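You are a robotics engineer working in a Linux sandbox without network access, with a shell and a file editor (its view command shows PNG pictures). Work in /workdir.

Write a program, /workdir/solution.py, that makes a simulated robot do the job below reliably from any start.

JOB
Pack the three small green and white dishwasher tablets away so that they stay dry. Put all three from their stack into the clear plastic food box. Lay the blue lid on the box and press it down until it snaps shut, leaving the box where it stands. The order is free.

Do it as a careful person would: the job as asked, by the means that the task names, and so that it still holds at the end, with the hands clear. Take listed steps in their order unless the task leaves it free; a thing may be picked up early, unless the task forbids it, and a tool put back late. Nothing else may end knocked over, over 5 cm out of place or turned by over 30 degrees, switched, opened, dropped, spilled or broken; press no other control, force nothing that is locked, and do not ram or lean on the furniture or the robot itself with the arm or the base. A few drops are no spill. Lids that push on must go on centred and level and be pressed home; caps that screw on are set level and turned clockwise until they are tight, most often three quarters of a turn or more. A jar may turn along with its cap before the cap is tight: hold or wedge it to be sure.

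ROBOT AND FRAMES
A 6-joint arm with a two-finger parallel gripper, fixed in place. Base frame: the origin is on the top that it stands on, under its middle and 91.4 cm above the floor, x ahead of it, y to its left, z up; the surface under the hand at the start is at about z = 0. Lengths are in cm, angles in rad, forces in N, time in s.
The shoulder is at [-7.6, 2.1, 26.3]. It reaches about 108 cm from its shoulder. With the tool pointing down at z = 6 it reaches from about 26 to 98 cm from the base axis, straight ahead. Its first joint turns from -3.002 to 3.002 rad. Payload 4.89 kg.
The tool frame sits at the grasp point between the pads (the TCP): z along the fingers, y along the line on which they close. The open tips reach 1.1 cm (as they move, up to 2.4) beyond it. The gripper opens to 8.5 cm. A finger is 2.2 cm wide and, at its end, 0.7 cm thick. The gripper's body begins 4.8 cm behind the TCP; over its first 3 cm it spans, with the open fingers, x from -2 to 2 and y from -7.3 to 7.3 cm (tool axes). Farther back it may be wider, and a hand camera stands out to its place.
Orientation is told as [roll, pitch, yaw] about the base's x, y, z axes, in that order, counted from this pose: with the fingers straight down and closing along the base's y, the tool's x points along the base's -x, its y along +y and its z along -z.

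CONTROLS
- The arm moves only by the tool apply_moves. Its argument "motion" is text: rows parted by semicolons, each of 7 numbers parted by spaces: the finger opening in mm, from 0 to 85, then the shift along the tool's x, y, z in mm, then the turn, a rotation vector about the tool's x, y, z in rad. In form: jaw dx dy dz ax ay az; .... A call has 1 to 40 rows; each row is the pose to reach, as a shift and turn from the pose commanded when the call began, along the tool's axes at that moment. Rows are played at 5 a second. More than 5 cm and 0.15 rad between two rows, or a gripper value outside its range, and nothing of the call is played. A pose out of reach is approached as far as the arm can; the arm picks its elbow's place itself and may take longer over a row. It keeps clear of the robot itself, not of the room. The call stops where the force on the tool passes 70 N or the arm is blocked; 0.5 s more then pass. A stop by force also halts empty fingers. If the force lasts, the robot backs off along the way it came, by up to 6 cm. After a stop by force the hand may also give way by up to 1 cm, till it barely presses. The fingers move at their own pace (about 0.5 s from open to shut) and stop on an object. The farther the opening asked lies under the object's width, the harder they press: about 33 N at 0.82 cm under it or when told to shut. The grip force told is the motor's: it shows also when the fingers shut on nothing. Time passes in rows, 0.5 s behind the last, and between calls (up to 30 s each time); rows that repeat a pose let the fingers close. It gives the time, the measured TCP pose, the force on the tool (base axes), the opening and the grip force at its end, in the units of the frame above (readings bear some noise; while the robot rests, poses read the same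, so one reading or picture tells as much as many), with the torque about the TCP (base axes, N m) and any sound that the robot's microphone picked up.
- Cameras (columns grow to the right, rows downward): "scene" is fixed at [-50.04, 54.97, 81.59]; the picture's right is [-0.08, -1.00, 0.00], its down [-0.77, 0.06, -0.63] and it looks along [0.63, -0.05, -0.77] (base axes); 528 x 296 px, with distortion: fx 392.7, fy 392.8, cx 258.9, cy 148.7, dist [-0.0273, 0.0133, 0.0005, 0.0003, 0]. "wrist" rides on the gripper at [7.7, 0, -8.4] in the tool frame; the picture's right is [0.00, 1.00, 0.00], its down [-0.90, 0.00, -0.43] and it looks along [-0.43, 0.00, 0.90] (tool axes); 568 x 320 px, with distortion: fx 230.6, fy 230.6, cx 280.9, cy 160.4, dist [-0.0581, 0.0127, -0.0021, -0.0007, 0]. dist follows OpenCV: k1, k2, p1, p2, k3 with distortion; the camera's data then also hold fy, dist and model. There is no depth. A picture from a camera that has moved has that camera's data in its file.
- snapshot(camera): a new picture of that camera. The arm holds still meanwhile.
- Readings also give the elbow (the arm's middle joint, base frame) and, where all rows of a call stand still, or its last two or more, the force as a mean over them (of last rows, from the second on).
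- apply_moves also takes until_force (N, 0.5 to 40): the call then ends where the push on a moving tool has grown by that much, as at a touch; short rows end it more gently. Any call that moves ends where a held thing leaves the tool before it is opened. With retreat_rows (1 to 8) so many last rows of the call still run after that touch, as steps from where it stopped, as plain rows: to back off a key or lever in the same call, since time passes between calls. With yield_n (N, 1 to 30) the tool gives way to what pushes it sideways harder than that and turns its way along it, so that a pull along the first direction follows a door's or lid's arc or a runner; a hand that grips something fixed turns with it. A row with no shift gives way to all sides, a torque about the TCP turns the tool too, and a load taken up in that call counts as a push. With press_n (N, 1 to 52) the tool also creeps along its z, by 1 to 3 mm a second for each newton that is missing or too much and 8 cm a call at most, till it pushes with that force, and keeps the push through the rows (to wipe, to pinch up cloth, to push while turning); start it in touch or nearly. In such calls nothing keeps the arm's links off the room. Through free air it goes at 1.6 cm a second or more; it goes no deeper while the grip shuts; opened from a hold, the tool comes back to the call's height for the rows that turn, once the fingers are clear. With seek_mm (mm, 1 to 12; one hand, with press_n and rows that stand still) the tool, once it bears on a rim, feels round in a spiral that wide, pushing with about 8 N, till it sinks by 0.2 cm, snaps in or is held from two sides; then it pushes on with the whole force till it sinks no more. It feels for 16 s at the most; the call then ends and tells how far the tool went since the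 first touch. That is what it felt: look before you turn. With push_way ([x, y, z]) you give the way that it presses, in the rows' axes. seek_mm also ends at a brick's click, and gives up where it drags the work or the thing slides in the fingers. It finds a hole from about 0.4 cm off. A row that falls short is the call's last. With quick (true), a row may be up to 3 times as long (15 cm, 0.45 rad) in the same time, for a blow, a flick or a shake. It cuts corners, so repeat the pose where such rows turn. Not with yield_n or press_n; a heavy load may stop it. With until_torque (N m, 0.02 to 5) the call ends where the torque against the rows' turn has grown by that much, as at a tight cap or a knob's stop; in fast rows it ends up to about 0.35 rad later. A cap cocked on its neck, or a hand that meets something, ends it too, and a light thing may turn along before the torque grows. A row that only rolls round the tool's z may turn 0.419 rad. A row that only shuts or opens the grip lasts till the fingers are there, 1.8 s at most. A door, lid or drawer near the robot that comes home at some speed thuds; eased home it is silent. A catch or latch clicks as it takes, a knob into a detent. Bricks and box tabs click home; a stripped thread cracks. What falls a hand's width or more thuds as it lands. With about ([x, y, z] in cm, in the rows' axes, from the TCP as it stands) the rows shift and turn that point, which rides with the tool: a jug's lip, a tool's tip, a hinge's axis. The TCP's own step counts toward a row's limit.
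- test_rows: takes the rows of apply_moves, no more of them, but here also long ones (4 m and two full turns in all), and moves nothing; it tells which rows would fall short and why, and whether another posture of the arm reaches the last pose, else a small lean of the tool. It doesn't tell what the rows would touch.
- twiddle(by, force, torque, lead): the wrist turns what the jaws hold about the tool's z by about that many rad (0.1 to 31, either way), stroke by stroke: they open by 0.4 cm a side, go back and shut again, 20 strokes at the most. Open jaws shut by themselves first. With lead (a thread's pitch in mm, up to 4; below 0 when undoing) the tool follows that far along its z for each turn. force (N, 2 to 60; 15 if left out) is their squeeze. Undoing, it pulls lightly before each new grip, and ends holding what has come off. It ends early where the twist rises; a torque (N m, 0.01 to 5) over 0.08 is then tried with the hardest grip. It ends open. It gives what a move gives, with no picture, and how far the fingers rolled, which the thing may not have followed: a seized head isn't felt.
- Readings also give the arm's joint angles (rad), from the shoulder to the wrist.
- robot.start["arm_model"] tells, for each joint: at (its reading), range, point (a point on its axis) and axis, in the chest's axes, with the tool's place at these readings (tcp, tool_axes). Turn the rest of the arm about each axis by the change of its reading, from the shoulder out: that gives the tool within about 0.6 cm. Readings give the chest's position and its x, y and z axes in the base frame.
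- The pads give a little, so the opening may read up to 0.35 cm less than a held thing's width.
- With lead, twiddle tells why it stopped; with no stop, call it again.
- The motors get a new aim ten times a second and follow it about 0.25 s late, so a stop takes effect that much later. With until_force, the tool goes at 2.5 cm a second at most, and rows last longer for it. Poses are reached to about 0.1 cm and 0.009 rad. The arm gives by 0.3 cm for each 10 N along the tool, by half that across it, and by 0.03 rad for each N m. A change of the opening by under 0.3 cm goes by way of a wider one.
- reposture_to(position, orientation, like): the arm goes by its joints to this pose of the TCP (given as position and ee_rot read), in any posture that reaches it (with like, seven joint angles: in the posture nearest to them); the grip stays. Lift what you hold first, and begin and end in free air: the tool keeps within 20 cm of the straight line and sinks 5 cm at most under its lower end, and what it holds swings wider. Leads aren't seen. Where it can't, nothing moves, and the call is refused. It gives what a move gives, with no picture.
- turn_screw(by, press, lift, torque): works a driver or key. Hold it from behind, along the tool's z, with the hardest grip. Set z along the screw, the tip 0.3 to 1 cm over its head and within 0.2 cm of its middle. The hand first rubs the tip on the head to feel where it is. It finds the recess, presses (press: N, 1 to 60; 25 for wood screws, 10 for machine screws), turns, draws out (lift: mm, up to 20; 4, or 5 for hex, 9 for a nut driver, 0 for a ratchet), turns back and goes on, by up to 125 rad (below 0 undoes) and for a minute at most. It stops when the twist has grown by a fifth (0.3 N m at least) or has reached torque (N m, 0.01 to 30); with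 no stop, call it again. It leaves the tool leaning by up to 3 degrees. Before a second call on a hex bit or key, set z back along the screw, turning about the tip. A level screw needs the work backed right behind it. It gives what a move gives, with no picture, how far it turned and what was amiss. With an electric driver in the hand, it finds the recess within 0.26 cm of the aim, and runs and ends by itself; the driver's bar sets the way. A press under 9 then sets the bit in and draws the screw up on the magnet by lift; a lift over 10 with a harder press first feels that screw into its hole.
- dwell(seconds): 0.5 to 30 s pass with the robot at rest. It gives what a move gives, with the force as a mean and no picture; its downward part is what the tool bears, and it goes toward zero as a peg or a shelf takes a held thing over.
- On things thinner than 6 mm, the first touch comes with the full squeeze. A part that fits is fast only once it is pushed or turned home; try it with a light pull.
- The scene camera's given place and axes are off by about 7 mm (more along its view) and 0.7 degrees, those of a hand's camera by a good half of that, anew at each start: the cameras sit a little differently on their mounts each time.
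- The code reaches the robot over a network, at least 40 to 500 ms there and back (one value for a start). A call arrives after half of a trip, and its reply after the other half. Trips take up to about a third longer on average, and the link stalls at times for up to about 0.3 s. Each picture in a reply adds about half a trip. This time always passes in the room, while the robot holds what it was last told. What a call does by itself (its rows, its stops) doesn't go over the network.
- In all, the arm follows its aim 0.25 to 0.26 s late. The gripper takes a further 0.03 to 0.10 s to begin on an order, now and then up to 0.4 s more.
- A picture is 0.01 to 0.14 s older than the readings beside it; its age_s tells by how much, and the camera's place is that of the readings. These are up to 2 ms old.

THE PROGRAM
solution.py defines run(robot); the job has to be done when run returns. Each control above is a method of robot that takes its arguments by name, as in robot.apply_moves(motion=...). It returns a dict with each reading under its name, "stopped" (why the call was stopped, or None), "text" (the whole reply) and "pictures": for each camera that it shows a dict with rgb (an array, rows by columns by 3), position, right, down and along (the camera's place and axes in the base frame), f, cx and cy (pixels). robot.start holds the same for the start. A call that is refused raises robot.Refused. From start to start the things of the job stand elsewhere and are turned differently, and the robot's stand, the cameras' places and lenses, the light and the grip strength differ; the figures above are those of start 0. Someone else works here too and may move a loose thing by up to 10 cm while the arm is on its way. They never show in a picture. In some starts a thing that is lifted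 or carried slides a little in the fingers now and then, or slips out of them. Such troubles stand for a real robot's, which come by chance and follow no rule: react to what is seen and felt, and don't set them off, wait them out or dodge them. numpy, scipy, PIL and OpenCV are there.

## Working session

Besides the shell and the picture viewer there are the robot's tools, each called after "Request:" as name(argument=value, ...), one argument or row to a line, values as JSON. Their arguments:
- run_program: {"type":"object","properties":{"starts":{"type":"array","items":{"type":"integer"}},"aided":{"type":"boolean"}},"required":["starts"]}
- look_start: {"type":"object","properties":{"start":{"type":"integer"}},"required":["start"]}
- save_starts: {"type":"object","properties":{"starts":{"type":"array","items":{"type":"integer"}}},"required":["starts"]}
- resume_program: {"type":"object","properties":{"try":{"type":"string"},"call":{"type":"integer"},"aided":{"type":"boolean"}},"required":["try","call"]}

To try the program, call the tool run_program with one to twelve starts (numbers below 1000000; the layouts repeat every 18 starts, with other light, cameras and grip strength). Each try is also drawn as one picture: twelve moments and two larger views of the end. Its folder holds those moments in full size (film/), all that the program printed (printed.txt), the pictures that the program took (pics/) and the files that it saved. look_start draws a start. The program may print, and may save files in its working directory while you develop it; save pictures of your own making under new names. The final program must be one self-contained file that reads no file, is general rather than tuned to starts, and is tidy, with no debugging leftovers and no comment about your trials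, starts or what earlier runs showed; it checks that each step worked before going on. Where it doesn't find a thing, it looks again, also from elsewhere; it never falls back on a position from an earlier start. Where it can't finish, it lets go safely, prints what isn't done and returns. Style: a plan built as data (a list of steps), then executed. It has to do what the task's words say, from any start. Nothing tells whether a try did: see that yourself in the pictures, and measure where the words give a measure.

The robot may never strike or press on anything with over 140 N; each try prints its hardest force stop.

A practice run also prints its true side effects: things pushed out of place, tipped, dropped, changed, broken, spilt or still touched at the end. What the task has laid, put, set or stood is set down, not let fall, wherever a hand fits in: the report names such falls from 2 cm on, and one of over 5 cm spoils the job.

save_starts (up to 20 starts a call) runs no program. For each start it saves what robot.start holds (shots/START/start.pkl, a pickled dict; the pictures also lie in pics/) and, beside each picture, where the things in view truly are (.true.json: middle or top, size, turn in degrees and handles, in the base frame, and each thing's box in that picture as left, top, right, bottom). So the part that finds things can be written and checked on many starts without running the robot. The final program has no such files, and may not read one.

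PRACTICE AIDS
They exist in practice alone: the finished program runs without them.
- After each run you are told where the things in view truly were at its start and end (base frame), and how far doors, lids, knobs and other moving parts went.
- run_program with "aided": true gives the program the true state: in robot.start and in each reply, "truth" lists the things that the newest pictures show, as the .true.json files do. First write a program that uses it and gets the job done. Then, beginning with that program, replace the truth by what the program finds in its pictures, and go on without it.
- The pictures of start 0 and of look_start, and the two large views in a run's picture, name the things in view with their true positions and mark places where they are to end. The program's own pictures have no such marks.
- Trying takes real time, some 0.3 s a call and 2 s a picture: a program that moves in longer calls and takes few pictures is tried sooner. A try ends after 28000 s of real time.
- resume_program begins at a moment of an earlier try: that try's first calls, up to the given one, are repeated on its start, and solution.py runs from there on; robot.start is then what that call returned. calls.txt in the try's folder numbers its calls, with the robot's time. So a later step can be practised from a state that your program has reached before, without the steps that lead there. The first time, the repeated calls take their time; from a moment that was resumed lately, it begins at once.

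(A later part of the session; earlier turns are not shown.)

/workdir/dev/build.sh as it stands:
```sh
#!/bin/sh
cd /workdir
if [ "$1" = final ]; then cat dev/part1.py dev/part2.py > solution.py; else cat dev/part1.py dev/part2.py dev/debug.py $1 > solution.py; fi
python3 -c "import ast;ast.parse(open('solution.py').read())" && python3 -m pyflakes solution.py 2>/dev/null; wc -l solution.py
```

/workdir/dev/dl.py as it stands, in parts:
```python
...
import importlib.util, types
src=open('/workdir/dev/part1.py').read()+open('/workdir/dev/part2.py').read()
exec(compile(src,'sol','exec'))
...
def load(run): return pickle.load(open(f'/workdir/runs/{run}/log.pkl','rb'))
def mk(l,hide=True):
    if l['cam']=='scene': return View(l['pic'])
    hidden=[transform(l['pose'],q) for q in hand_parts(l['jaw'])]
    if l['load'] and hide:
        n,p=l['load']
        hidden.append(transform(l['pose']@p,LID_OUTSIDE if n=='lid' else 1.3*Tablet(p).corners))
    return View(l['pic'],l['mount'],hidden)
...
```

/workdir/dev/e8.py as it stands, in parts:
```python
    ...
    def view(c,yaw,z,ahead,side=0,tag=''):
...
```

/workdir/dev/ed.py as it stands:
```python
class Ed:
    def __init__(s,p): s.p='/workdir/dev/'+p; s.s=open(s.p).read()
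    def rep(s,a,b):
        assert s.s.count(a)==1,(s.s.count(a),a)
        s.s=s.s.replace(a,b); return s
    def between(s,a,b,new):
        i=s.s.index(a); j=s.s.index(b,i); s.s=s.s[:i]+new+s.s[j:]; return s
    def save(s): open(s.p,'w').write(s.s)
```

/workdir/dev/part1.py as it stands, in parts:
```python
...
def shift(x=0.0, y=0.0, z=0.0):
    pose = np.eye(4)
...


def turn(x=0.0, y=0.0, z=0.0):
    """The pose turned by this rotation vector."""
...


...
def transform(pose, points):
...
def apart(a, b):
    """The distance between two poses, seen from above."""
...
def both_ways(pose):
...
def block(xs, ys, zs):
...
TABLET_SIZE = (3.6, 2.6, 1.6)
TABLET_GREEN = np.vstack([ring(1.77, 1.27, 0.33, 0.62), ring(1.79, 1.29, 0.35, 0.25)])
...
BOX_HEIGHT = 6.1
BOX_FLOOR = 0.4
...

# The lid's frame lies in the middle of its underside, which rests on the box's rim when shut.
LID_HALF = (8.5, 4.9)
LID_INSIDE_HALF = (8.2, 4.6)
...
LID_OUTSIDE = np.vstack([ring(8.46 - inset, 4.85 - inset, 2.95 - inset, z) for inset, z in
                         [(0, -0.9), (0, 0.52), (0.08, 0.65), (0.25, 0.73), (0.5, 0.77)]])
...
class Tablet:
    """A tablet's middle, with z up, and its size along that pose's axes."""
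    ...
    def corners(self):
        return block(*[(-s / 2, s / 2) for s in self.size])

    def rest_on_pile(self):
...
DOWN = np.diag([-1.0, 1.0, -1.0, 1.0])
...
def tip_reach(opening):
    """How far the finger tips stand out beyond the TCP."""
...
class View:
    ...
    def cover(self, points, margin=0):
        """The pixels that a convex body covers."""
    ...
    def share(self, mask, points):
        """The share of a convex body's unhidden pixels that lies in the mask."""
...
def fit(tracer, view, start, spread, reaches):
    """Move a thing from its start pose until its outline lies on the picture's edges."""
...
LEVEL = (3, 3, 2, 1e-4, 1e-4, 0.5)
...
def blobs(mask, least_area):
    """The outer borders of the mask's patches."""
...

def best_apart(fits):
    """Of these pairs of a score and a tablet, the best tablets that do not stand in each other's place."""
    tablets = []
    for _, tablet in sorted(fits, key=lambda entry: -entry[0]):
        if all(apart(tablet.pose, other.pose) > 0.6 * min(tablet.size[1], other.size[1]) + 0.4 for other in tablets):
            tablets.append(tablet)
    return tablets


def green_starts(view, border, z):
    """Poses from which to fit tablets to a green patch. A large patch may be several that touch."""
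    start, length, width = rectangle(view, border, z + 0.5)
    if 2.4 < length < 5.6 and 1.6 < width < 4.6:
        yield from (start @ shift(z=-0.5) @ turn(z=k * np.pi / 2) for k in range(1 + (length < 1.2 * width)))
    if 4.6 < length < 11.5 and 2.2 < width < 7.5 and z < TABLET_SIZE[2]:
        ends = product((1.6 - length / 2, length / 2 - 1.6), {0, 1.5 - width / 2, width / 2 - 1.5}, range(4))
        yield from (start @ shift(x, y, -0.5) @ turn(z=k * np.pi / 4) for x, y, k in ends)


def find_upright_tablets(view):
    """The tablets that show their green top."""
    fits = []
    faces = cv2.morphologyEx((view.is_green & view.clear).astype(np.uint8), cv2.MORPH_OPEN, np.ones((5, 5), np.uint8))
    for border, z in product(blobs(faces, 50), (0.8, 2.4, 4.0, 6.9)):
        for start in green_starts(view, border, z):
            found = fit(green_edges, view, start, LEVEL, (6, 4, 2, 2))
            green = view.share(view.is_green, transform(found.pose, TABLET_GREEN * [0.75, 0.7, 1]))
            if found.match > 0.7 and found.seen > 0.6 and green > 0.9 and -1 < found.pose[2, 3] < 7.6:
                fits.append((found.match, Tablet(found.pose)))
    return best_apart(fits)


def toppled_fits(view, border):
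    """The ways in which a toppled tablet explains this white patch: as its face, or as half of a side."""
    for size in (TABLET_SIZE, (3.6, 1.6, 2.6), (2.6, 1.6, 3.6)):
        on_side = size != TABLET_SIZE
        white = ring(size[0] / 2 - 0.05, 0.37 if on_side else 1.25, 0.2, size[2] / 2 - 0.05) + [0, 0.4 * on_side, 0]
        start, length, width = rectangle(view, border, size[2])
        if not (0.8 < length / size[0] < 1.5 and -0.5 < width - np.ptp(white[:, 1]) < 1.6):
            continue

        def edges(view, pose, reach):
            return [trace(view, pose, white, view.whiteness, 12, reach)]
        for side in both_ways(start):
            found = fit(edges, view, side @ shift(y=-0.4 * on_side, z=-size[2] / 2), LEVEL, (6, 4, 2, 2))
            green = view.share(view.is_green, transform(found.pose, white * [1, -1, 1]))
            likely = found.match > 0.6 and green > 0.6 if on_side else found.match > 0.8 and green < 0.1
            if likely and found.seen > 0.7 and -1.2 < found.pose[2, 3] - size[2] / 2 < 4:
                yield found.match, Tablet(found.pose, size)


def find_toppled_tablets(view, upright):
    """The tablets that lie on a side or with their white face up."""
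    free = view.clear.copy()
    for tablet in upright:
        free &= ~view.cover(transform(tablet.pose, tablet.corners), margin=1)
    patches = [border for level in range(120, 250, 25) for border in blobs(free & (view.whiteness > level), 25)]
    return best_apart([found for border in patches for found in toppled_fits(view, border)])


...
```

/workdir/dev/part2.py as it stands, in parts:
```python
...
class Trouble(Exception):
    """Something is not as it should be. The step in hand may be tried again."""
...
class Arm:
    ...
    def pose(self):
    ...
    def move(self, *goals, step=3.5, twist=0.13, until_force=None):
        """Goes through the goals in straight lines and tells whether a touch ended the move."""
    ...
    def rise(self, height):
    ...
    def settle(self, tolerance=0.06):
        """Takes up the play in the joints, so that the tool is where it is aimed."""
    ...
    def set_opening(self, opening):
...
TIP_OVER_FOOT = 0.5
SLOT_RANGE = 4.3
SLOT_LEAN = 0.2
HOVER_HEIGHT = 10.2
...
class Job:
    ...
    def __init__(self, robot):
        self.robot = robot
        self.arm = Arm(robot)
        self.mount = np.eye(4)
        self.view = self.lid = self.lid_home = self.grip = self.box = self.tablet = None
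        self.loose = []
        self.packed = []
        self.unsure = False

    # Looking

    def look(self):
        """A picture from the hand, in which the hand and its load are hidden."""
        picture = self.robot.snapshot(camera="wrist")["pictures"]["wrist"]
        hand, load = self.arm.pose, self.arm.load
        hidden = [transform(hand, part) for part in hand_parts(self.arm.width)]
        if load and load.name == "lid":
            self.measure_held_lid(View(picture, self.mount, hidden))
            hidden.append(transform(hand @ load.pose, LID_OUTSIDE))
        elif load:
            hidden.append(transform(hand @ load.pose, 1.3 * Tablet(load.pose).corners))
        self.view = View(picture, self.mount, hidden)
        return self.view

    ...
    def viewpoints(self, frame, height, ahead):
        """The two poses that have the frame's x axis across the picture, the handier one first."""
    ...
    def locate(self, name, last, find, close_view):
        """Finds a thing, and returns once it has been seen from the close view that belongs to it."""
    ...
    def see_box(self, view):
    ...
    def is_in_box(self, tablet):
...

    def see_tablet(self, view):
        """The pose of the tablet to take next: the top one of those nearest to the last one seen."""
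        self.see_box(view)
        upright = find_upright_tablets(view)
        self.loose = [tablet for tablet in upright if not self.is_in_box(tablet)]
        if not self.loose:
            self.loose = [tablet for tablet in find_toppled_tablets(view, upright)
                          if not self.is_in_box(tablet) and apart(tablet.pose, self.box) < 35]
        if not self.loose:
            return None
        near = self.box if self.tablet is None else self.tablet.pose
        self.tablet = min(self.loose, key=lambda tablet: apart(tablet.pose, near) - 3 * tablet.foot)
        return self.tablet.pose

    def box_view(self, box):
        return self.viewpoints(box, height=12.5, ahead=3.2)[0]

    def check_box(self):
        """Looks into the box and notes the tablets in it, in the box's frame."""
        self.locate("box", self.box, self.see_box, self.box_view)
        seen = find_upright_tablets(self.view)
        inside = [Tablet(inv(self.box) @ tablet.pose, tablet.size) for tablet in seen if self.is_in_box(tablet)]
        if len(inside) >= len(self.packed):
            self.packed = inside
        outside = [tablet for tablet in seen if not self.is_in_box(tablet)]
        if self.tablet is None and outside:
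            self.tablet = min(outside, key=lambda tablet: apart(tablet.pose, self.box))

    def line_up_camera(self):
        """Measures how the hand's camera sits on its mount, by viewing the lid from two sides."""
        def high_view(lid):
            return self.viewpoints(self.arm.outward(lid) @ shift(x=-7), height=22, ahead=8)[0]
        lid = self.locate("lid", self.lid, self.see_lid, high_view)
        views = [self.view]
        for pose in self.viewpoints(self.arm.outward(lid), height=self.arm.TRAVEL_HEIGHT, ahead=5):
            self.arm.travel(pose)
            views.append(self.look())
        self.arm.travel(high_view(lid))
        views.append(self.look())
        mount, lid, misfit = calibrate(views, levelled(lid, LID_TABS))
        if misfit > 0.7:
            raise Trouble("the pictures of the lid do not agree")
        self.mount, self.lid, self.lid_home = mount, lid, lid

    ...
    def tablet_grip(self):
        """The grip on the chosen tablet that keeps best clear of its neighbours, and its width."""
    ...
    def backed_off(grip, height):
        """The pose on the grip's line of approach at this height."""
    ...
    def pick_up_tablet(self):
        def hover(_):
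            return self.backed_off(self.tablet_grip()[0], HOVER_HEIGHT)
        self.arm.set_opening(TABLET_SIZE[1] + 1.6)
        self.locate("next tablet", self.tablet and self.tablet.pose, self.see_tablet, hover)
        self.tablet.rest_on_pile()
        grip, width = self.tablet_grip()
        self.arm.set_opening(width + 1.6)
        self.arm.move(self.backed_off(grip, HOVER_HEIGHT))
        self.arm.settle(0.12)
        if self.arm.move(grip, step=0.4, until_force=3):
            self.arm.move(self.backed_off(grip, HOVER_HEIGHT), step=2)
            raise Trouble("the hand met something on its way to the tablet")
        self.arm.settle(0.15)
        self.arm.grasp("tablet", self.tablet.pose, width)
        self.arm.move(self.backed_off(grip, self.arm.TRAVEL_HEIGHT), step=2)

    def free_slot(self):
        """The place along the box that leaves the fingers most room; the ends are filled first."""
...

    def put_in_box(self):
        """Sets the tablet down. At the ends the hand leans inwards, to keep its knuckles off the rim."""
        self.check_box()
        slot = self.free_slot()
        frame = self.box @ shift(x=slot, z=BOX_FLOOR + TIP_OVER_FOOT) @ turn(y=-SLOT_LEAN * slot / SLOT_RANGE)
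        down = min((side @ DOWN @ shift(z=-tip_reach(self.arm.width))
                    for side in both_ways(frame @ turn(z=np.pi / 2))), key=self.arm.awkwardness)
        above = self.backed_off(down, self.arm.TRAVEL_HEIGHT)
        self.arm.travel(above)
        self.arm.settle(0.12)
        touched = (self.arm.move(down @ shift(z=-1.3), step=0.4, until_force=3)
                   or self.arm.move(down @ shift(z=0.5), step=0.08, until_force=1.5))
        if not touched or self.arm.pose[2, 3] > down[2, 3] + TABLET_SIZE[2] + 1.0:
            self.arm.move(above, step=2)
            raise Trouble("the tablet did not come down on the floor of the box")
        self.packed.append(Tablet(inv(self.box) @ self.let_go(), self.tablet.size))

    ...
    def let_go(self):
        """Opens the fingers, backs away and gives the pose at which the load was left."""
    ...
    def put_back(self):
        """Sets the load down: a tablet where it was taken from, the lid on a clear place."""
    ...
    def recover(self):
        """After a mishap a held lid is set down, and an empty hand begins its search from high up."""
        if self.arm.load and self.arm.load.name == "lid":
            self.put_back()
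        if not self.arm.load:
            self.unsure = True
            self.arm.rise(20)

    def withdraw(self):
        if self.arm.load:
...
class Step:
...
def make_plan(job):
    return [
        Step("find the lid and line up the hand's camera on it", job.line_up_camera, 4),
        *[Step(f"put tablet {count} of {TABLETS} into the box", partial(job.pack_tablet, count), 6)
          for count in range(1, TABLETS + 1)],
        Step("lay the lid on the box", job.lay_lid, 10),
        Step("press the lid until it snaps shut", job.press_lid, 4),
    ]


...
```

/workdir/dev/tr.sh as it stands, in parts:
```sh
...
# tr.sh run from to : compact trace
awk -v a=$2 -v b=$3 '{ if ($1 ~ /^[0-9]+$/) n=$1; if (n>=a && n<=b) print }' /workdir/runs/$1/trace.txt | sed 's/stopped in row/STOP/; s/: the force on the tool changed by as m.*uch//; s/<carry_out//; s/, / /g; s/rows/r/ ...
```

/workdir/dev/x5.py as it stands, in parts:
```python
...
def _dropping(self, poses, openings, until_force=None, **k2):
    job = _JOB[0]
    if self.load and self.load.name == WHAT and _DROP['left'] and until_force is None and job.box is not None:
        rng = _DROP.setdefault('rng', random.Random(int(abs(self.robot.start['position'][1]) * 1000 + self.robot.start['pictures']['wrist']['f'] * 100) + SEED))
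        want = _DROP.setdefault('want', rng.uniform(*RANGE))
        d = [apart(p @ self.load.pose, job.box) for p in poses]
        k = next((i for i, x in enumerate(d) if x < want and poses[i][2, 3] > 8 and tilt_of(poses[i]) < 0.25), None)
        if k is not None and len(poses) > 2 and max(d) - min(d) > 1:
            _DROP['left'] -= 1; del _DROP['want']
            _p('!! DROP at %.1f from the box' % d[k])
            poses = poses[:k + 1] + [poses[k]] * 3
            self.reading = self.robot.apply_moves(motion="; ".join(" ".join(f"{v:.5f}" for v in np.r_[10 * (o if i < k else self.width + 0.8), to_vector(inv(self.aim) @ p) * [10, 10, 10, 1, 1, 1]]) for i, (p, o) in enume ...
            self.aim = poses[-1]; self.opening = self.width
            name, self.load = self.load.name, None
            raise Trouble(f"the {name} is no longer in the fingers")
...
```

```bash
cd /workdir/dev && python3 - <<'E'
from ed import Ed
e=Ed('part1.py')
e.between('def best_apart(fits):','def green_starts(','''def distinct(view, fits):
    """Of these pairs of a score and a tablet, the best tablets that do not overlap in the picture."""
    tablets, taken = [], np.zeros_like(view.clear)
    for _, tablet in sorted(fits, key=lambda entry: -entry[0]):
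        if view.share(taken, tablet.corners) < 0.4:
            tablets.append(tablet)
            taken |= view.cover(tablet.corners)
    return tablets


''')
e.rep('''        return block(*[(-s / 2, s / 2) for s in self.size])
''','''        return transform(self.pose, block(*[(-s / 2, s / 2) for s in self.size]))
''')
e.between('def find_upright_tablets(view):','def toppled_fits(','''def upright_fits(view, border):
    """The ways in which an upright tablet explains this green patch, or a part of it."""
    for z in (0.8, 2.4, 4.0, BOX_HEIGHT + 0.8):
        for start in green_starts(view, border, z):
            found = fit(green_edges, view, start, LEVEL, (6, 4, 2, 2))
            green = view.share(view.is_green, transform(found.pose, TABLET_GREEN * [0.75, 0.7, 1]))
            if found.match > 0.7 and found.seen > 0.6 and green > 0.9 and -1 < found.pose[2, 3] < 7.6:
                yield found.match, Tablet(found.pose)


def find_upright_tablets(view):
    """The tablets that show their green top. A patch that they do not fill is something else."""
    tablets = []
    faces = cv2.morphologyEx((view.is_green & view.clear).astype(np.uint8), cv2.MORPH_OPEN, np.ones((5, 5), np.uint8))
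    for border in blobs(faces, 50):
        if np.all(border > 3) and np.all(border < np.subtract(faces.shape[::-1], 4)):
            found = distinct(view, upright_fits(view, border))
            if sum(faces[view.cover(tablet.corners)].sum() for tablet in found) > 0.6 * cv2.contourArea(border):
                tablets += found
    return tablets


''')
e.rep('''        free &= ~view.cover(transform(tablet.pose, tablet.corners), margin=1)
''','''        free &= ~view.cover(np.vstack([tablet.corners, tablet.corners * [1, 1, 0]]), margin=1)
''')
e.rep("return best_apart([found for border","return distinct(view, [found for border")
e.save()
e=Ed('part2.py')
e.rep("hidden.append(transform(hand @ load.pose, 1.3 * Tablet(load.pose).corners))","hidden.append(Tablet(hand @ load.pose, 1.3 * np.array(self.tablet.size)).corners)")
e.between('    def see_tablet(self, view):','    def line_up_camera(self):','''    def see_tablet(self, view):
        """The pose of the tablet to take next: the top one of those nearest to the last one seen."""
        self.see_box(view)
        upright = find_upright_tablets(view)
        toppled = find_toppled_tablets(view, upright) if self.mishaps else []
        self.loose = [tablet for tablet in upright + toppled
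                      if not self.is_in_box(tablet) and apart(tablet.pose, self.box) < 45]
        if not self.loose:
            return None
        near = self.box if self.tablet is None else self.tablet.pose
        self.tablet = min(self.loose, key=lambda tablet: apart(tablet.pose, near) - 3 * tablet.foot)
        return self.tablet.pose

    def check_box(self):
        """Looks into the box and notes the tablets in it, in the box's frame."""
        before, doubtful = self.box, self.unsure
        self.locate("box", before, self.see_box, lambda box: self.viewpoints(box, height=12.5, ahead=3.2)[0])
        doubtful |= before is not None and apart(before, self.box) > 1
        seen = find_upright_tablets(self.view)
        if self.mishaps:
            seen += find_toppled_tablets(self.view, seen)
        inside = [Tablet(inv(self.box) @ tablet.pose, tablet.size) for tablet in seen if self.is_in_box(tablet)]
        if doubtful or len(inside) >= len(self.packed):
            self.packed = inside
        outside = [tablet for tablet in seen if not self.is_in_box(tablet)]
        if self.tablet is None and outside:
            self.tablet = min(outside, key=lambda tablet: apart(tablet.pose, self.box))

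''')
e.rep('''        self.unsure = False

    # Looking''','''        self.unsure = False
        self.mishaps = 0

    # Looking''')
e.rep('''        if self.arm.load and self.arm.load.name == "lid":
            self.put_back()
''','''        self.mishaps += 1
        if self.arm.load and self.arm.load.name == "lid":
            self.put_back()
''')
e.between('    def put_in_box(self):','    # The lid\n','''    def slot_pose(self, box):
        """The tool's pose for setting the tablet down. At the ends it leans, to keep the knuckles off the rim."""
        slot = self.free_slot()
        frame = box @ shift(x=slot, z=BOX_FLOOR + TIP_OVER_FOOT) @ turn(y=-SLOT_LEAN * slot / SLOT_RANGE)
        return min((side @ DOWN @ shift(z=-tip_reach(self.arm.width))
                    for side in both_ways(frame @ turn(z=np.pi / 2))), key=self.arm.awkwardness)

    def put_in_box(self):
        def over_slot(box):
            return self.backed_off(self.slot_pose(box), self.arm.TRAVEL_HEIGHT)
        self.locate("box", self.box, self.see_box, over_slot)
        down, above = self.slot_pose(self.box), over_slot(self.box)
        self.arm.move(above)
        self.arm.settle(0.12)
        touched = (self.arm.move(down @ shift(z=-1.3), step=0.4, until_force=3)
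                   or self.arm.move(down @ shift(z=0.5), step=0.08, until_force=1.5))
        if not touched or self.arm.pose[2, 3] > down[2, 3] + TABLET_SIZE[1] + 0.4:
            self.arm.move(above, step=2)
            raise Trouble("the tablet did not come down on the floor of the box")
        self.packed.append(Tablet(inv(self.box) @ self.let_go(), self.tablet.size))

    def pack_tablet(self, count):
        if self.unsure:
            self.check_box()
        if len(self.packed) < count:
            self.pick_up_tablet()
            self.put_in_box()
            self.check_box()
        if len(self.packed) < count:
            raise Trouble("the tablet is not in the box")

''')
e.rep('''        """After a mishap a held lid is set down, and an empty hand begins its search from high up."""
        self.mishaps += 1
        if self.arm.load and self.arm.load.name == "lid":
            self.put_back()
        if not self.arm.load:
            self.unsure = True
            self.arm.rise(20)
''','''        """After a mishap the load is set down, and the hand looks afresh from high up."""
        self.unsure = self.had_mishap = True
        if self.arm.load:
            self.put_back()
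        self.arm.rise(20)
''')
e.rep("        self.unsure = False\n        self.mishaps = 0\n","        self.unsure = self.had_mishap = False\n")
e.rep("if self.mishaps else []","if self.had_mishap else []").rep("        if self.mishaps:","        if self.had_mishap:")
e.rep('''job.line_up_camera, 4),
''','''job.line_up_camera, 4),
        Step("find the box", job.check_box, 3),
''')
e.rep('''        def hover(_):
            return self.backed_off(self.tablet_grip()[0], HOVER_HEIGHT)
''','''        def hover(_):
            return self.backed_off(self.tablet_grip()[0], max(HOVER_HEIGHT, self.tablet.pose[2, 3] + 6))
''')
e.rep('''        self.arm.set_opening(width + 1.6)
        self.arm.move(self.backed_off(grip, HOVER_HEIGHT))
''','''        above = hover(self.tablet.pose)
        self.arm.set_opening(width + 1.6)
        self.arm.move(above)
''')
e.rep('''            self.arm.move(self.backed_off(grip, HOVER_HEIGHT), step=2)
            raise Trouble("the hand met something on its way to the tablet")''','''            self.arm.move(above, step=2)
            raise Trouble("the hand met something on its way to the tablet")''')
e.save()
Ed('dl.py').rep("hidden.append(transform(l['pose']@p,LID_OUTSIDE if n=='lid' else 1.3*Tablet(p).corners))","hidden.append(transform(l['pose']@p,LID_OUTSIDE) if n=='lid' else Tablet(l['pose']@p,1.3*np.array(TABLET_SIZE)).corners)").save()
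E
OMP_NUM_THREADS=1 python3 t_tab.py 020 021 027 | grep -v 'h2[0-9]$' | cut -c1-120
(echo; echo "WHAT='tablet'; DROPS=3; RANGE=(4,16); SEED=0"; sed 's/ and tilt_of(poses\[i\]) < 0.25//' x5.py) > x5a.py; ./build.sh dev/x5a.py
```

```text
020_start2:18 MISS [48.2, 52.0, 1.2] t0 px[447. 132.] h15
021_start12:25 MISS [7.9, 66.5, 1.2] t0 px[131. 157.] h15
021_start8:15 FALSE (6.52 51.19 2.98 y1.6 t0.0) (2.6, 1.6, 3.6) top h10
027_start0:19 OFF [-1.6, 61.8, 2.6] t90 (-1.97 61.01 3.35 y62.2 t0.0) (3.6, 1.6, 2.6)
027_start0:34 OFF [-1.6, 61.8, 2.6] t90 (-1.96 61.03 3.38 y62.7 t0.0) (3.6, 1.6, 2.6)
027_start0:49 OFF [-1.6, 61.8, 2.6] t90 (-1.99 60.99 3.39 y62.1 t0.0) (3.6, 1.6, 2.6)
027_start0:64 OFF [-1.6, 61.8, 2.6] t90 (-1.96 60.98 3.44 y62.1 t0.0) (3.6, 1.6, 2.6)
027_start1:22 FALSE (7.11 47.73 1.65 y-74.1 t0.0) (3.6, 2.6, 1.6) up h10
027_start1:40 FALSE (-9.89 28.25 2.23 y-1.1 t0.0) (3.6, 2.6, 1.6) top h12
027_start1:74 FALSE (-9.83 28.34 2.35 y-0.0 t0.0) (3.6, 2.6, 1.6) top h13
027_start1:91 FALSE (-9.88 28.28 2.30 y-1.4 t0.0) (3.6, 2.6, 1.6) top h13
027_start1:108 FALSE (-9.98 28.07 2.13 y0.3 t0.0) (3.6, 2.6, 1.6) top h12
44 remarks; pics 405 tablets 446 s/pic 0.5256500632674606
1258 solution.py
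```

```bash
cd /workdir/dev && python3 t_show.py 027_start1:40 027_start1:22 027_start1:74 | cut -c1-220
```

```text
027_start1:40 true [([12.6, 46.3, 0.8], -71.0, 0), ([-0.7, 53.5, 1.2], 13.0, 0), ([9.2, 48.3, 0.8], -75.0, 0)]
    up ['(-0.82 53.55 1.17 y12.6 t0.0)'] top [('(-9.89 28.25 2.23 y-1.1 t0.0)', (3.6, 2.6, 1.6))]
027_start1:22 true [([12.6, 46.3, 0.8], -71.0, 0), ([-0.7, 53.5, 1.2], 13.0, 0), ([9.2, 48.3, 0.8], -75.0, 0)]
    up ['(7.11 47.73 1.65 y-74.1 t0.0)'] top []
027_start1:74 true [([12.6, 46.3, 0.8], -71.0, 0), ([-0.7, 53.5, 1.2], 13.0, 0), ([9.2, 48.3, 0.8], -75.0, 0)]
    up ['(-0.80 53.55 1.22 y12.5 t0.0)'] top [('(-9.83 28.34 2.35 y-0.0 t0.0)', (3.6, 2.6, 1.6))]
```

View /workdir/dev/a.png

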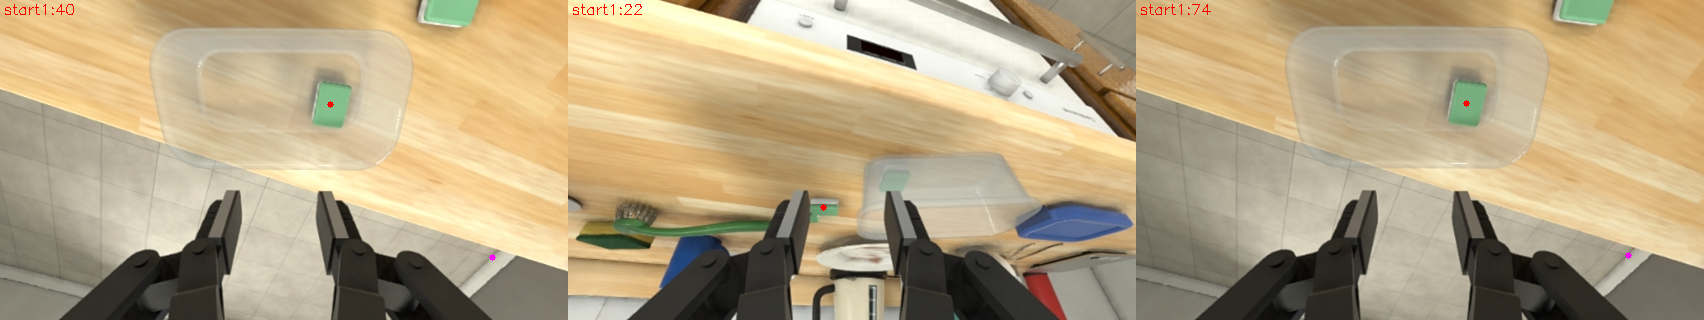

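```bash
cd /workdir/dev && python3 - <<'E'
from ed import Ed
e=Ed('part1.py')
e.rep('''        if not (0.8 < length / size[0] < 1.5 and -0.5 < width - np.ptp(white[:, 1]) < 1.6):
''','''        from_above = apart(start, view.camera) < 0.8 * view.camera[2, 3]
        if not (from_above and 0.8 < length / size[0] < 1.5 and -0.5 < width - np.ptp(white[:, 1]) < 1.6):
''').save()
E
(echo; echo "WHAT='tablet'; DROPS=3; RANGE=(4,16); SEED=0"; sed 's/ and tilt_of(poses\[i\]) < 0.25//' x5.py) > x5a.py; ./build.sh dev/x5a.py
```

```text
1259 solution.py
```

Request:
run_program(
  starts=[0,1,5,6],
  aided=true,
)

```text
start 0: the program ran to its end; ended at 140 s after 84 calls; force stops 0; side effects: none; picture: runs/028_start0/film.png
truly, at the start (base frame, cm): dishwasher tablet middle [4.0, 40.0, 4.0], turned -90.0 degrees; food box top [1.1, 57.0, 0.4], turned -61.0 degrees; dishwasher tablet middle [4.0, 40.0, 2.4], turned -90.0 degrees; dishwasher tablet middle [4.0, 40.0, 0.8], turned -90.0 degrees; food box middle [1.1, 57.0, 3.0], turned -61.0 degrees; lid middle [4.0, 83.0, 1.8], turned -90.0 degrees; cereal bowl middle [25.0, 81.0, 3.4], turned -90.0 degrees; dinner plate middle [29.5, 58.5, 1.3], turned -90.0 degrees
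truly, at the end (base frame, cm): dishwasher tablet middle [1.5, 43.0, 1.3], turned 80.0 degrees; food box top [1.1, 57.0, 0.4], turned -61.0 degrees; dishwasher tablet middle [4.9, 36.5, 0.8], turned 4.0 degrees; dishwasher tablet middle [4.0, 40.0, 0.8], turned -90.0 degrees; food box middle [1.1, 57.0, 3.0], turned -61.0 degrees; dish brush middle [19.5, 27.0, 2.0], turned -87.0 degrees; teacup middle [31.5, 38.5, 3.1], turned 160.0 degrees; mug middle [32.5, 25.0, 4.8], turned 110.0 degrees; dinner plate middle [29.5, 58.5, 1.3], turned -90.0 degrees
truly, parts that move: dishwasher program dial turns from 0 (shut) to 240 (open) degrees: 0 at the start, 0 to 0 on the way, 0 at the end; dishwasher power button slides from 0 (shut) to 2 (open) mm: -0 at the start, -0 to -0 on the way, -0 at the end; kitchen scale tare button slides from 0 (shut) to 2 (open) mm: -0 at the start, -0 to -0 on the way, -0 at the end; end drawer slides from 0 (shut) to 420 (open) mm: 0 at the start, 0 to 0 on the way, 0 at the end; kettle switch turns from 0 (shut) to 14 (open) degrees: 0 at the start, 0 to 0 on the way, 0 at the end; top drawer slides from 0 (shut) to 420 (open) mm: 0 at the start, 0 to 0 on the way, 0 at the end
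While trying to put tablet 1 of 3 into the box: the tablet is no longer in the fingers.
While trying to put tablet 1 of 3 into the box: the hand met something on its way to the tablet.
While trying to put tablet 1 of 3 into the box: the hand met something on its way to the tablet.
While trying to put tablet 1 of 3 into the box: the hand met something on its way to the tablet.
While trying to put tablet 1 of 3 into the box: the hand met something on its way to the tablet.
While trying to put tablet 1 of 3 into the box: the hand met something on its way to the tablet.
Not done: put tablet 1 of 3 into the box; put tablet 2 of 3 into the box; put tablet 3 of 3 into the box; lay the lid on the box; press the lid until it snaps shut

start 1: the program ran to its end; ended at 577 s after 262 calls; force stops 0; side effects: none; picture: runs/028_start1/film.png
truly, at the start (base frame, cm): dishwasher tablet middle [4.0, 45.0, 4.0], turned -90.0 degrees; food box top [-1.4, 57.7, 0.4], turned -70.0 degrees; dishwasher tablet middle [4.0, 45.0, 2.4], turned -90.0 degrees; dishwasher tablet middle [4.0, 45.0, 0.8], turned -90.0 degrees; food box middle [-1.4, 57.7, 3.0], turned -70.0 degrees; teacup middle [31.5, 43.5, 3.1], turned 160.0 degrees; kettle lid middle [55.1, 68.4, 21.5], turned to -0.0 degrees (shut 0.0, open 82.0); dinner plate middle [29.5, 63.5, 1.3], turned -90.0 degrees; kettle switch middle [45.4, 63.2, 3.8], turned to 0.0 degrees (shut 0.0, open 14.0); mug middle [32.5, 30.0, 4.8], turned 110.0 degrees; dish brush middle [19.5, 32.0, 2.0], turned -87.0 degrees; kettle middle [55.0, 65.6, 11.4], turned -90.0 degrees; tumbler middle [41.0, 80.0, 4.6], turned -90.0 degrees
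truly, at the end (base frame, cm): food box middle [-1.2, 56.6, 3.0], turned -70.0 degrees; lid middle [-1.2, 56.6, 5.9], turned -70.0 degrees; dinner plate middle [29.5, 63.5, 1.3], turned -90.0 degrees; dish brush middle [19.5, 32.0, 2.0], turned -87.0 degrees; teacup middle [31.5, 43.5, 3.1], turned 160.0 degrees; dishwasher program dial middle [-7.2, 69.8, -13.7], turned to 0.0 degrees (shut 0.0, open 240.0); dishwasher start button middle [-6.3, 41.8, -14.3], slid to -0.0 (shut 0.0, open 0.2); cereal bowl middle [25.0, 86.0, 3.4], turned -90.0 degrees
truly, parts that move: kettle lid turns from 0 (shut) to 82 (open) degrees: -0 at the start, -0 to -0 on the way, -0 at the end; kettle switch turns from 0 (shut) to 14 (open) degrees: 0 at the start, 0 to 0 on the way, 0 at the end; dishwasher program dial turns from 0 (shut) to 240 (open) degrees: 0 at the start, 0 to 0 on the way, 0 at the end; kitchen scale tare button slides from 0 (shut) to 2 (open) mm: -0 at the start, -0 to -0 on the way, -0 at the end; end drawer slides from 0 (shut) to 420 (open) mm: 0 at the start, 0 to 0 on the way, 0 at the end; dial turns from 0 (shut) to 355 (open) degrees: 0 at the start, 0 to 0 on the way, 0 at the end; dishwasher start button slides from 0 (shut) to 2 (open) mm: -0 at the start, -0 to -0 on the way, -0 at the end; top drawer slides from 0 (shut) to 420 (open) mm: 0 at the start, 0 to 0 on the way, 0 at the end
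While trying to put tablet 1 of 3 into the box: the tablet is no longer in the fingers.
While trying to put tablet 1 of 3 into the box: the tablet is no longer in the fingers.
While trying to put tablet 1 of 3 into the box: the tablet is no longer in the fingers.
While trying to lay the lid on the box: the lid did not come down over the box's rim.
While trying to lay the lid on the box: the lid did not come down over the box's rim.
While trying to lay the lid on the box: the lid is no longer in the fingers.
The tablets are packed and the lid is shut.

start 5: the program ran to its end; ended at 316 s after 170 calls; force stops 0; side effects: none; picture: runs/028_start5/film.png
truly, at the start (base frame, cm): dishwasher tablet middle [4.0, 40.0, 4.0], turned -90.0 degrees; food box top [-0.5, 59.8, 0.4], turned -111.0 degrees; dishwasher tablet middle [4.0, 40.0, 2.4], turned -90.0 degrees; dishwasher tablet middle [4.0, 40.0, 0.8], turned -90.0 degrees; food box middle [-0.5, 59.8, 3.0], turned -111.0 degrees; lid middle [4.0, 83.0, 1.8], turned -90.0 degrees; dishwasher program dial middle [-7.2, 64.8, -13.7], turned to 0.0 degrees (shut 0.0, open 240.0); dishwasher power button middle [-6.3, 70.8, -14.3], slid to -0.0 (shut 0.0, open 0.2); cereal bowl middle [25.0, 81.0, 3.4], turned -90.0 degrees
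truly, at the end (base frame, cm): dishwasher tablet middle [-2.8, 56.6, 2.2], turned -20.0 degrees; food box middle [-0.1, 60.2, 3.0], turned -112.0 degrees; lid middle [-0.1, 60.2, 6.1], turned 68.0 degrees; dinner plate middle [29.5, 58.5, 1.3], turned -90.0 degrees; cereal bowl middle [25.0, 81.0, 3.4], turned -90.0 degrees; dishwasher program dial middle [-7.2, 64.8, -13.7], turned to 0.0 degrees (shut 0.0, open 240.0); dishwasher power button middle [-6.3, 70.8, -14.3], slid to -0.0 (shut 0.0, open 0.2); teacup middle [31.5, 38.5, 3.1], turned 160.0 degrees
truly, parts that move: dishwasher program dial turns from 0 (shut) to 240 (open) degrees: 0 at the start, 0 to 0 on the way, 0 at the end; dishwasher power button slides from 0 (shut) to 2 (open) mm: -0 at the start, -0 to -0 on the way, -0 at the end; kitchen scale tare button slides from 0 (shut) to 2 (open) mm: -0 at the start, -0 to -0 on the way, -0 at the end; end drawer slides from 0 (shut) to 420 (open) mm: 0 at the start, 0 to 0 on the way, 0 at the end; kettle switch turns from 0 (shut) to 14 (open) degrees: 0 at the start, 0 to 0 on the way, 0 at the end; top drawer slides from 0 (shut) to 420 (open) mm: 0 at the start, 0 to 0 on the way, 0 at the end
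While trying to put tablet 1 of 3 into the box: the tablet is no longer in the fingers.
While trying to put tablet 1 of 3 into the box: the tablet is no longer in the fingers.
While trying to put tablet 1 of 3 into the box: the tablet is no longer in the fingers.
The tablets are packed and the lid is shut.

start 6: the program ran to its end; ended at 289 s after 140 calls; force stops 0; side effects: none; picture: runs/028_start6/film.png
truly, at the start (base frame, cm): dishwasher tablet middle [4.0, 45.0, 4.0], turned -90.0 degrees; food box top [2.1, 63.9, 0.4], turned -136.0 degrees; dishwasher tablet middle [4.0, 45.0, 2.4], turned -90.0 degrees; dishwasher tablet middle [4.0, 45.0, 0.8], turned -90.0 degrees; food box middle [2.1, 63.9, 3.0], turned -136.0 degrees; teacup middle [31.5, 43.5, 3.1], turned 160.0 degrees; mug middle [32.5, 30.0, 4.8], turned 110.0 degrees; dish brush middle [19.5, 32.0, 2.0], turned -87.0 degrees; kettle lid middle [55.1, 68.4, 21.5], turned to -0.0 degrees (shut 0.0, open 82.0); dinner plate middle [29.5, 63.5, 1.3], turned -90.0 degrees; kettle switch middle [45.4, 63.2, 3.8], turned to 0.0 degrees (shut 0.0, open 14.0); sponge middle [31.5, 15.0, 1.6]
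truly, at the end (base frame, cm): dishwasher tablet middle [-0.5, 61.6, 1.2], turned 137.0 degrees; food box middle [2.9, 64.0, 3.0], turned -136.0 degrees; lid middle [2.9, 64.0, 5.9], turned 44.0 degrees; dinner plate middle [29.5, 63.5, 1.3], turned -90.0 degrees; cereal bowl middle [25.0, 86.0, 3.4], turned -90.0 degrees; dishwasher program dial middle [-7.2, 69.8, -13.7], turned to 0.0 degrees (shut 0.0, open 240.0); teacup middle [31.5, 43.5, 3.1], turned 160.0 degrees
truly, parts that move: kettle lid turns from 0 (shut) to 82 (open) degrees: -0 at the start, -0 to -0 on the way, -0 at the end; kettle switch turns from 0 (shut) to 14 (open) degrees: 0 at the start, 0 to 0 on the way, 0 at the end; dishwasher program dial turns from 0 (shut) to 240 (open) degrees: 0 at the start, 0 to 0 on the way, 0 at the end; kitchen scale tare button slides from 0 (shut) to 2 (open) mm: -0 at the start, -0 to -0 on the way, -0 at the end; end drawer slides from 0 (shut) to 420 (open) mm: 0 at the start, 0 to 0 on the way, 0 at the end; dial turns from 0 (shut) to 355 (open) degrees: 0 at the start, 0 to 0 on the way, 0 at the end; dishwasher start button slides from 0 (shut) to 2 (open) mm: -0 at the start, -0 to -0 on the way, -0 at the end; top drawer slides from 0 (shut) to 420 (open) mm: 0 at the start, 0 to 0 on the way, 0 at the end
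While trying to put tablet 1 of 3 into the box: the tablet is no longer in the fingers.
While trying to put tablet 1 of 3 into the box: the tablet is no longer in the fingers.
While trying to put tablet 2 of 3 into the box: the tablet is no longer in the fingers.
The tablets are packed and the lid is shut.
```

```bash
cd /workdir/dev; s=0; n=$(grep -n -m1 'met some' ../runs/028_start$s/trace.txt | cut -d: -f1); sed -n "$((n-9)),$((n+1))p" ../runs/028_start$s/trace.txt | cut -c1-230; echo; s=1; grep -n -E 'PIC|see_box|!!|check_box \[' ../runs/028_start$s/trace.txt | sed 's/dish \[[^|]*| //g' | grep -B6 -m1 'did not come down' | cut -c1-170; python3 t_show.py 028_start0:12 028_start0:13 028_start0:14 | cut -c1-250
```

```text
     check_box []
35 t52 set_opening<pick_up_tablet<pack_tablet 3 rows  [5.12, 59.19, 12.37] [-0.002, 0.002, 0.51] [-0.4, -0.8, 0.1] 4.19 0.0  
36 t55 move<travel<locate 11 rows  [3.99, 40.0, 10.06] [0.0, 0.002, 1.571] [-0.4, 0.4, -0.7] 4.19 0.1  
37 PIC 13 wrist dish [1.5, 42.9, 1.3] 80.0 t90 | dish [4.9, 36.5, 0.8] 4.0 t0 | dish [4.0, 40.0, 0.8] -90.0 t0 | food [1.1, 57.0, 3.0] -61.0 t0 | lid [4.0, 83.0, 1.8] -90.0 t0
     see_box None
     see_tablet ['(3.99 39.99 0.86 y89.9 t0.0)(3.6, 2.6, 1.6)', '(4.84 36.41 0.95 y4.5 t0.0)(3.6, 2.6, 1.6)']
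38 t58 move<pick_up_tablet<pack_tablet 2 rows  [3.99, 40.01, 10.14] [0.0, 0.002, 1.571] [0.2, 0.6, 0.4] 4.19 0.0  
39 t62 move<pick_up_tablet<pack_tablet 19 rows 3 [3.92, 40.02, 4.79] [0.002, 0.0, 1.571] [0.2, -0.6, 1.9] 4.19 0.1 stopped in row 16: the force on the tool changed by as much  
40 t63 move<pick_up_tablet<pack_tablet 4 rows  [4.01, 39.83, 10.17] [0.0, 0.0, 1.571] [-0.6, -0.1, 0.6] 4.19 0.1  
!! While trying to put tablet 1 of 3 into the box: the hand met something on its way to the tablet.
41 t65 move<rise<recover 6 rows  [3.97, 39.7, 19.93] [0.0, 0.0, 1.571] [-0.2, 0.2, 0.4] 4.19 0.1  

220:     see_box (-1.56 57.97 -0.00 y-70.7 t0.0)
221:     check_box ['(-4.61 0.08 1.20 y-89.9 t0.0)', '(4.64 0.03 1.26 y89.7 t0.0)', '(-0.00 0.12 1.37 y-0.0 t0.0)']
223:140 PIC 41 wrist food [-1.5, 58.0, 3.0] -70.0 t0 | lid [4.0, 88.0, 1.8] -90.0 t0
233:149 PIC 42 wrist food [-1.5, 58.0, 3.0] -70.0 t0 | lid [3.9, 88.2, 10.4] -91.0 t0
236:151 PIC 43 wrist food [-1.5, 58.0, 3.0] -70.0 t0 | lid [-1.0, 58.8, 11.8] -70.0 t10
245:159 PIC 44 wrist food [-1.1, 57.5, 3.0] -70.0 t0 | lid [-0.8, 57.9, 7.1] -70.0 t10
247:!! While trying to lay the lid on the box: the lid did not come down over the box's rim.
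028_start0:12 true [([1.5, 42.9, 1.3], 80.0, 90), ([4.9, 36.5, 0.8], 4.0, 0), ([4.0, 40.0, 0.8], -90.0, 0)]
    up [] top []
028_start0:13 true [([1.5, 42.9, 1.3], 80.0, 90), ([4.9, 36.5, 0.8], 4.0, 0), ([4.0, 40.0, 0.8], -90.0, 0)]
    up ['(3.99 39.99 0.86 y89.9 t0.0)', '(4.84 36.41 0.95 y4.5 t0.0)'] top []
028_start0:14 true [([1.5, 42.9, 1.3], 80.0, 90), ([4.9, 36.5, 0.8], 4.0, 0), ([4.0, 40.0, 0.8], -90.0, 0)]
    up ['(4.18 39.78 0.48 y88.2 t0.0)', '(5.08 36.12 0.36 y5.4 t0.0)'] top [('(0.93 43.67 2.75 y80.2 t0.0)', (3.6, 1.6, 2.6))]
```

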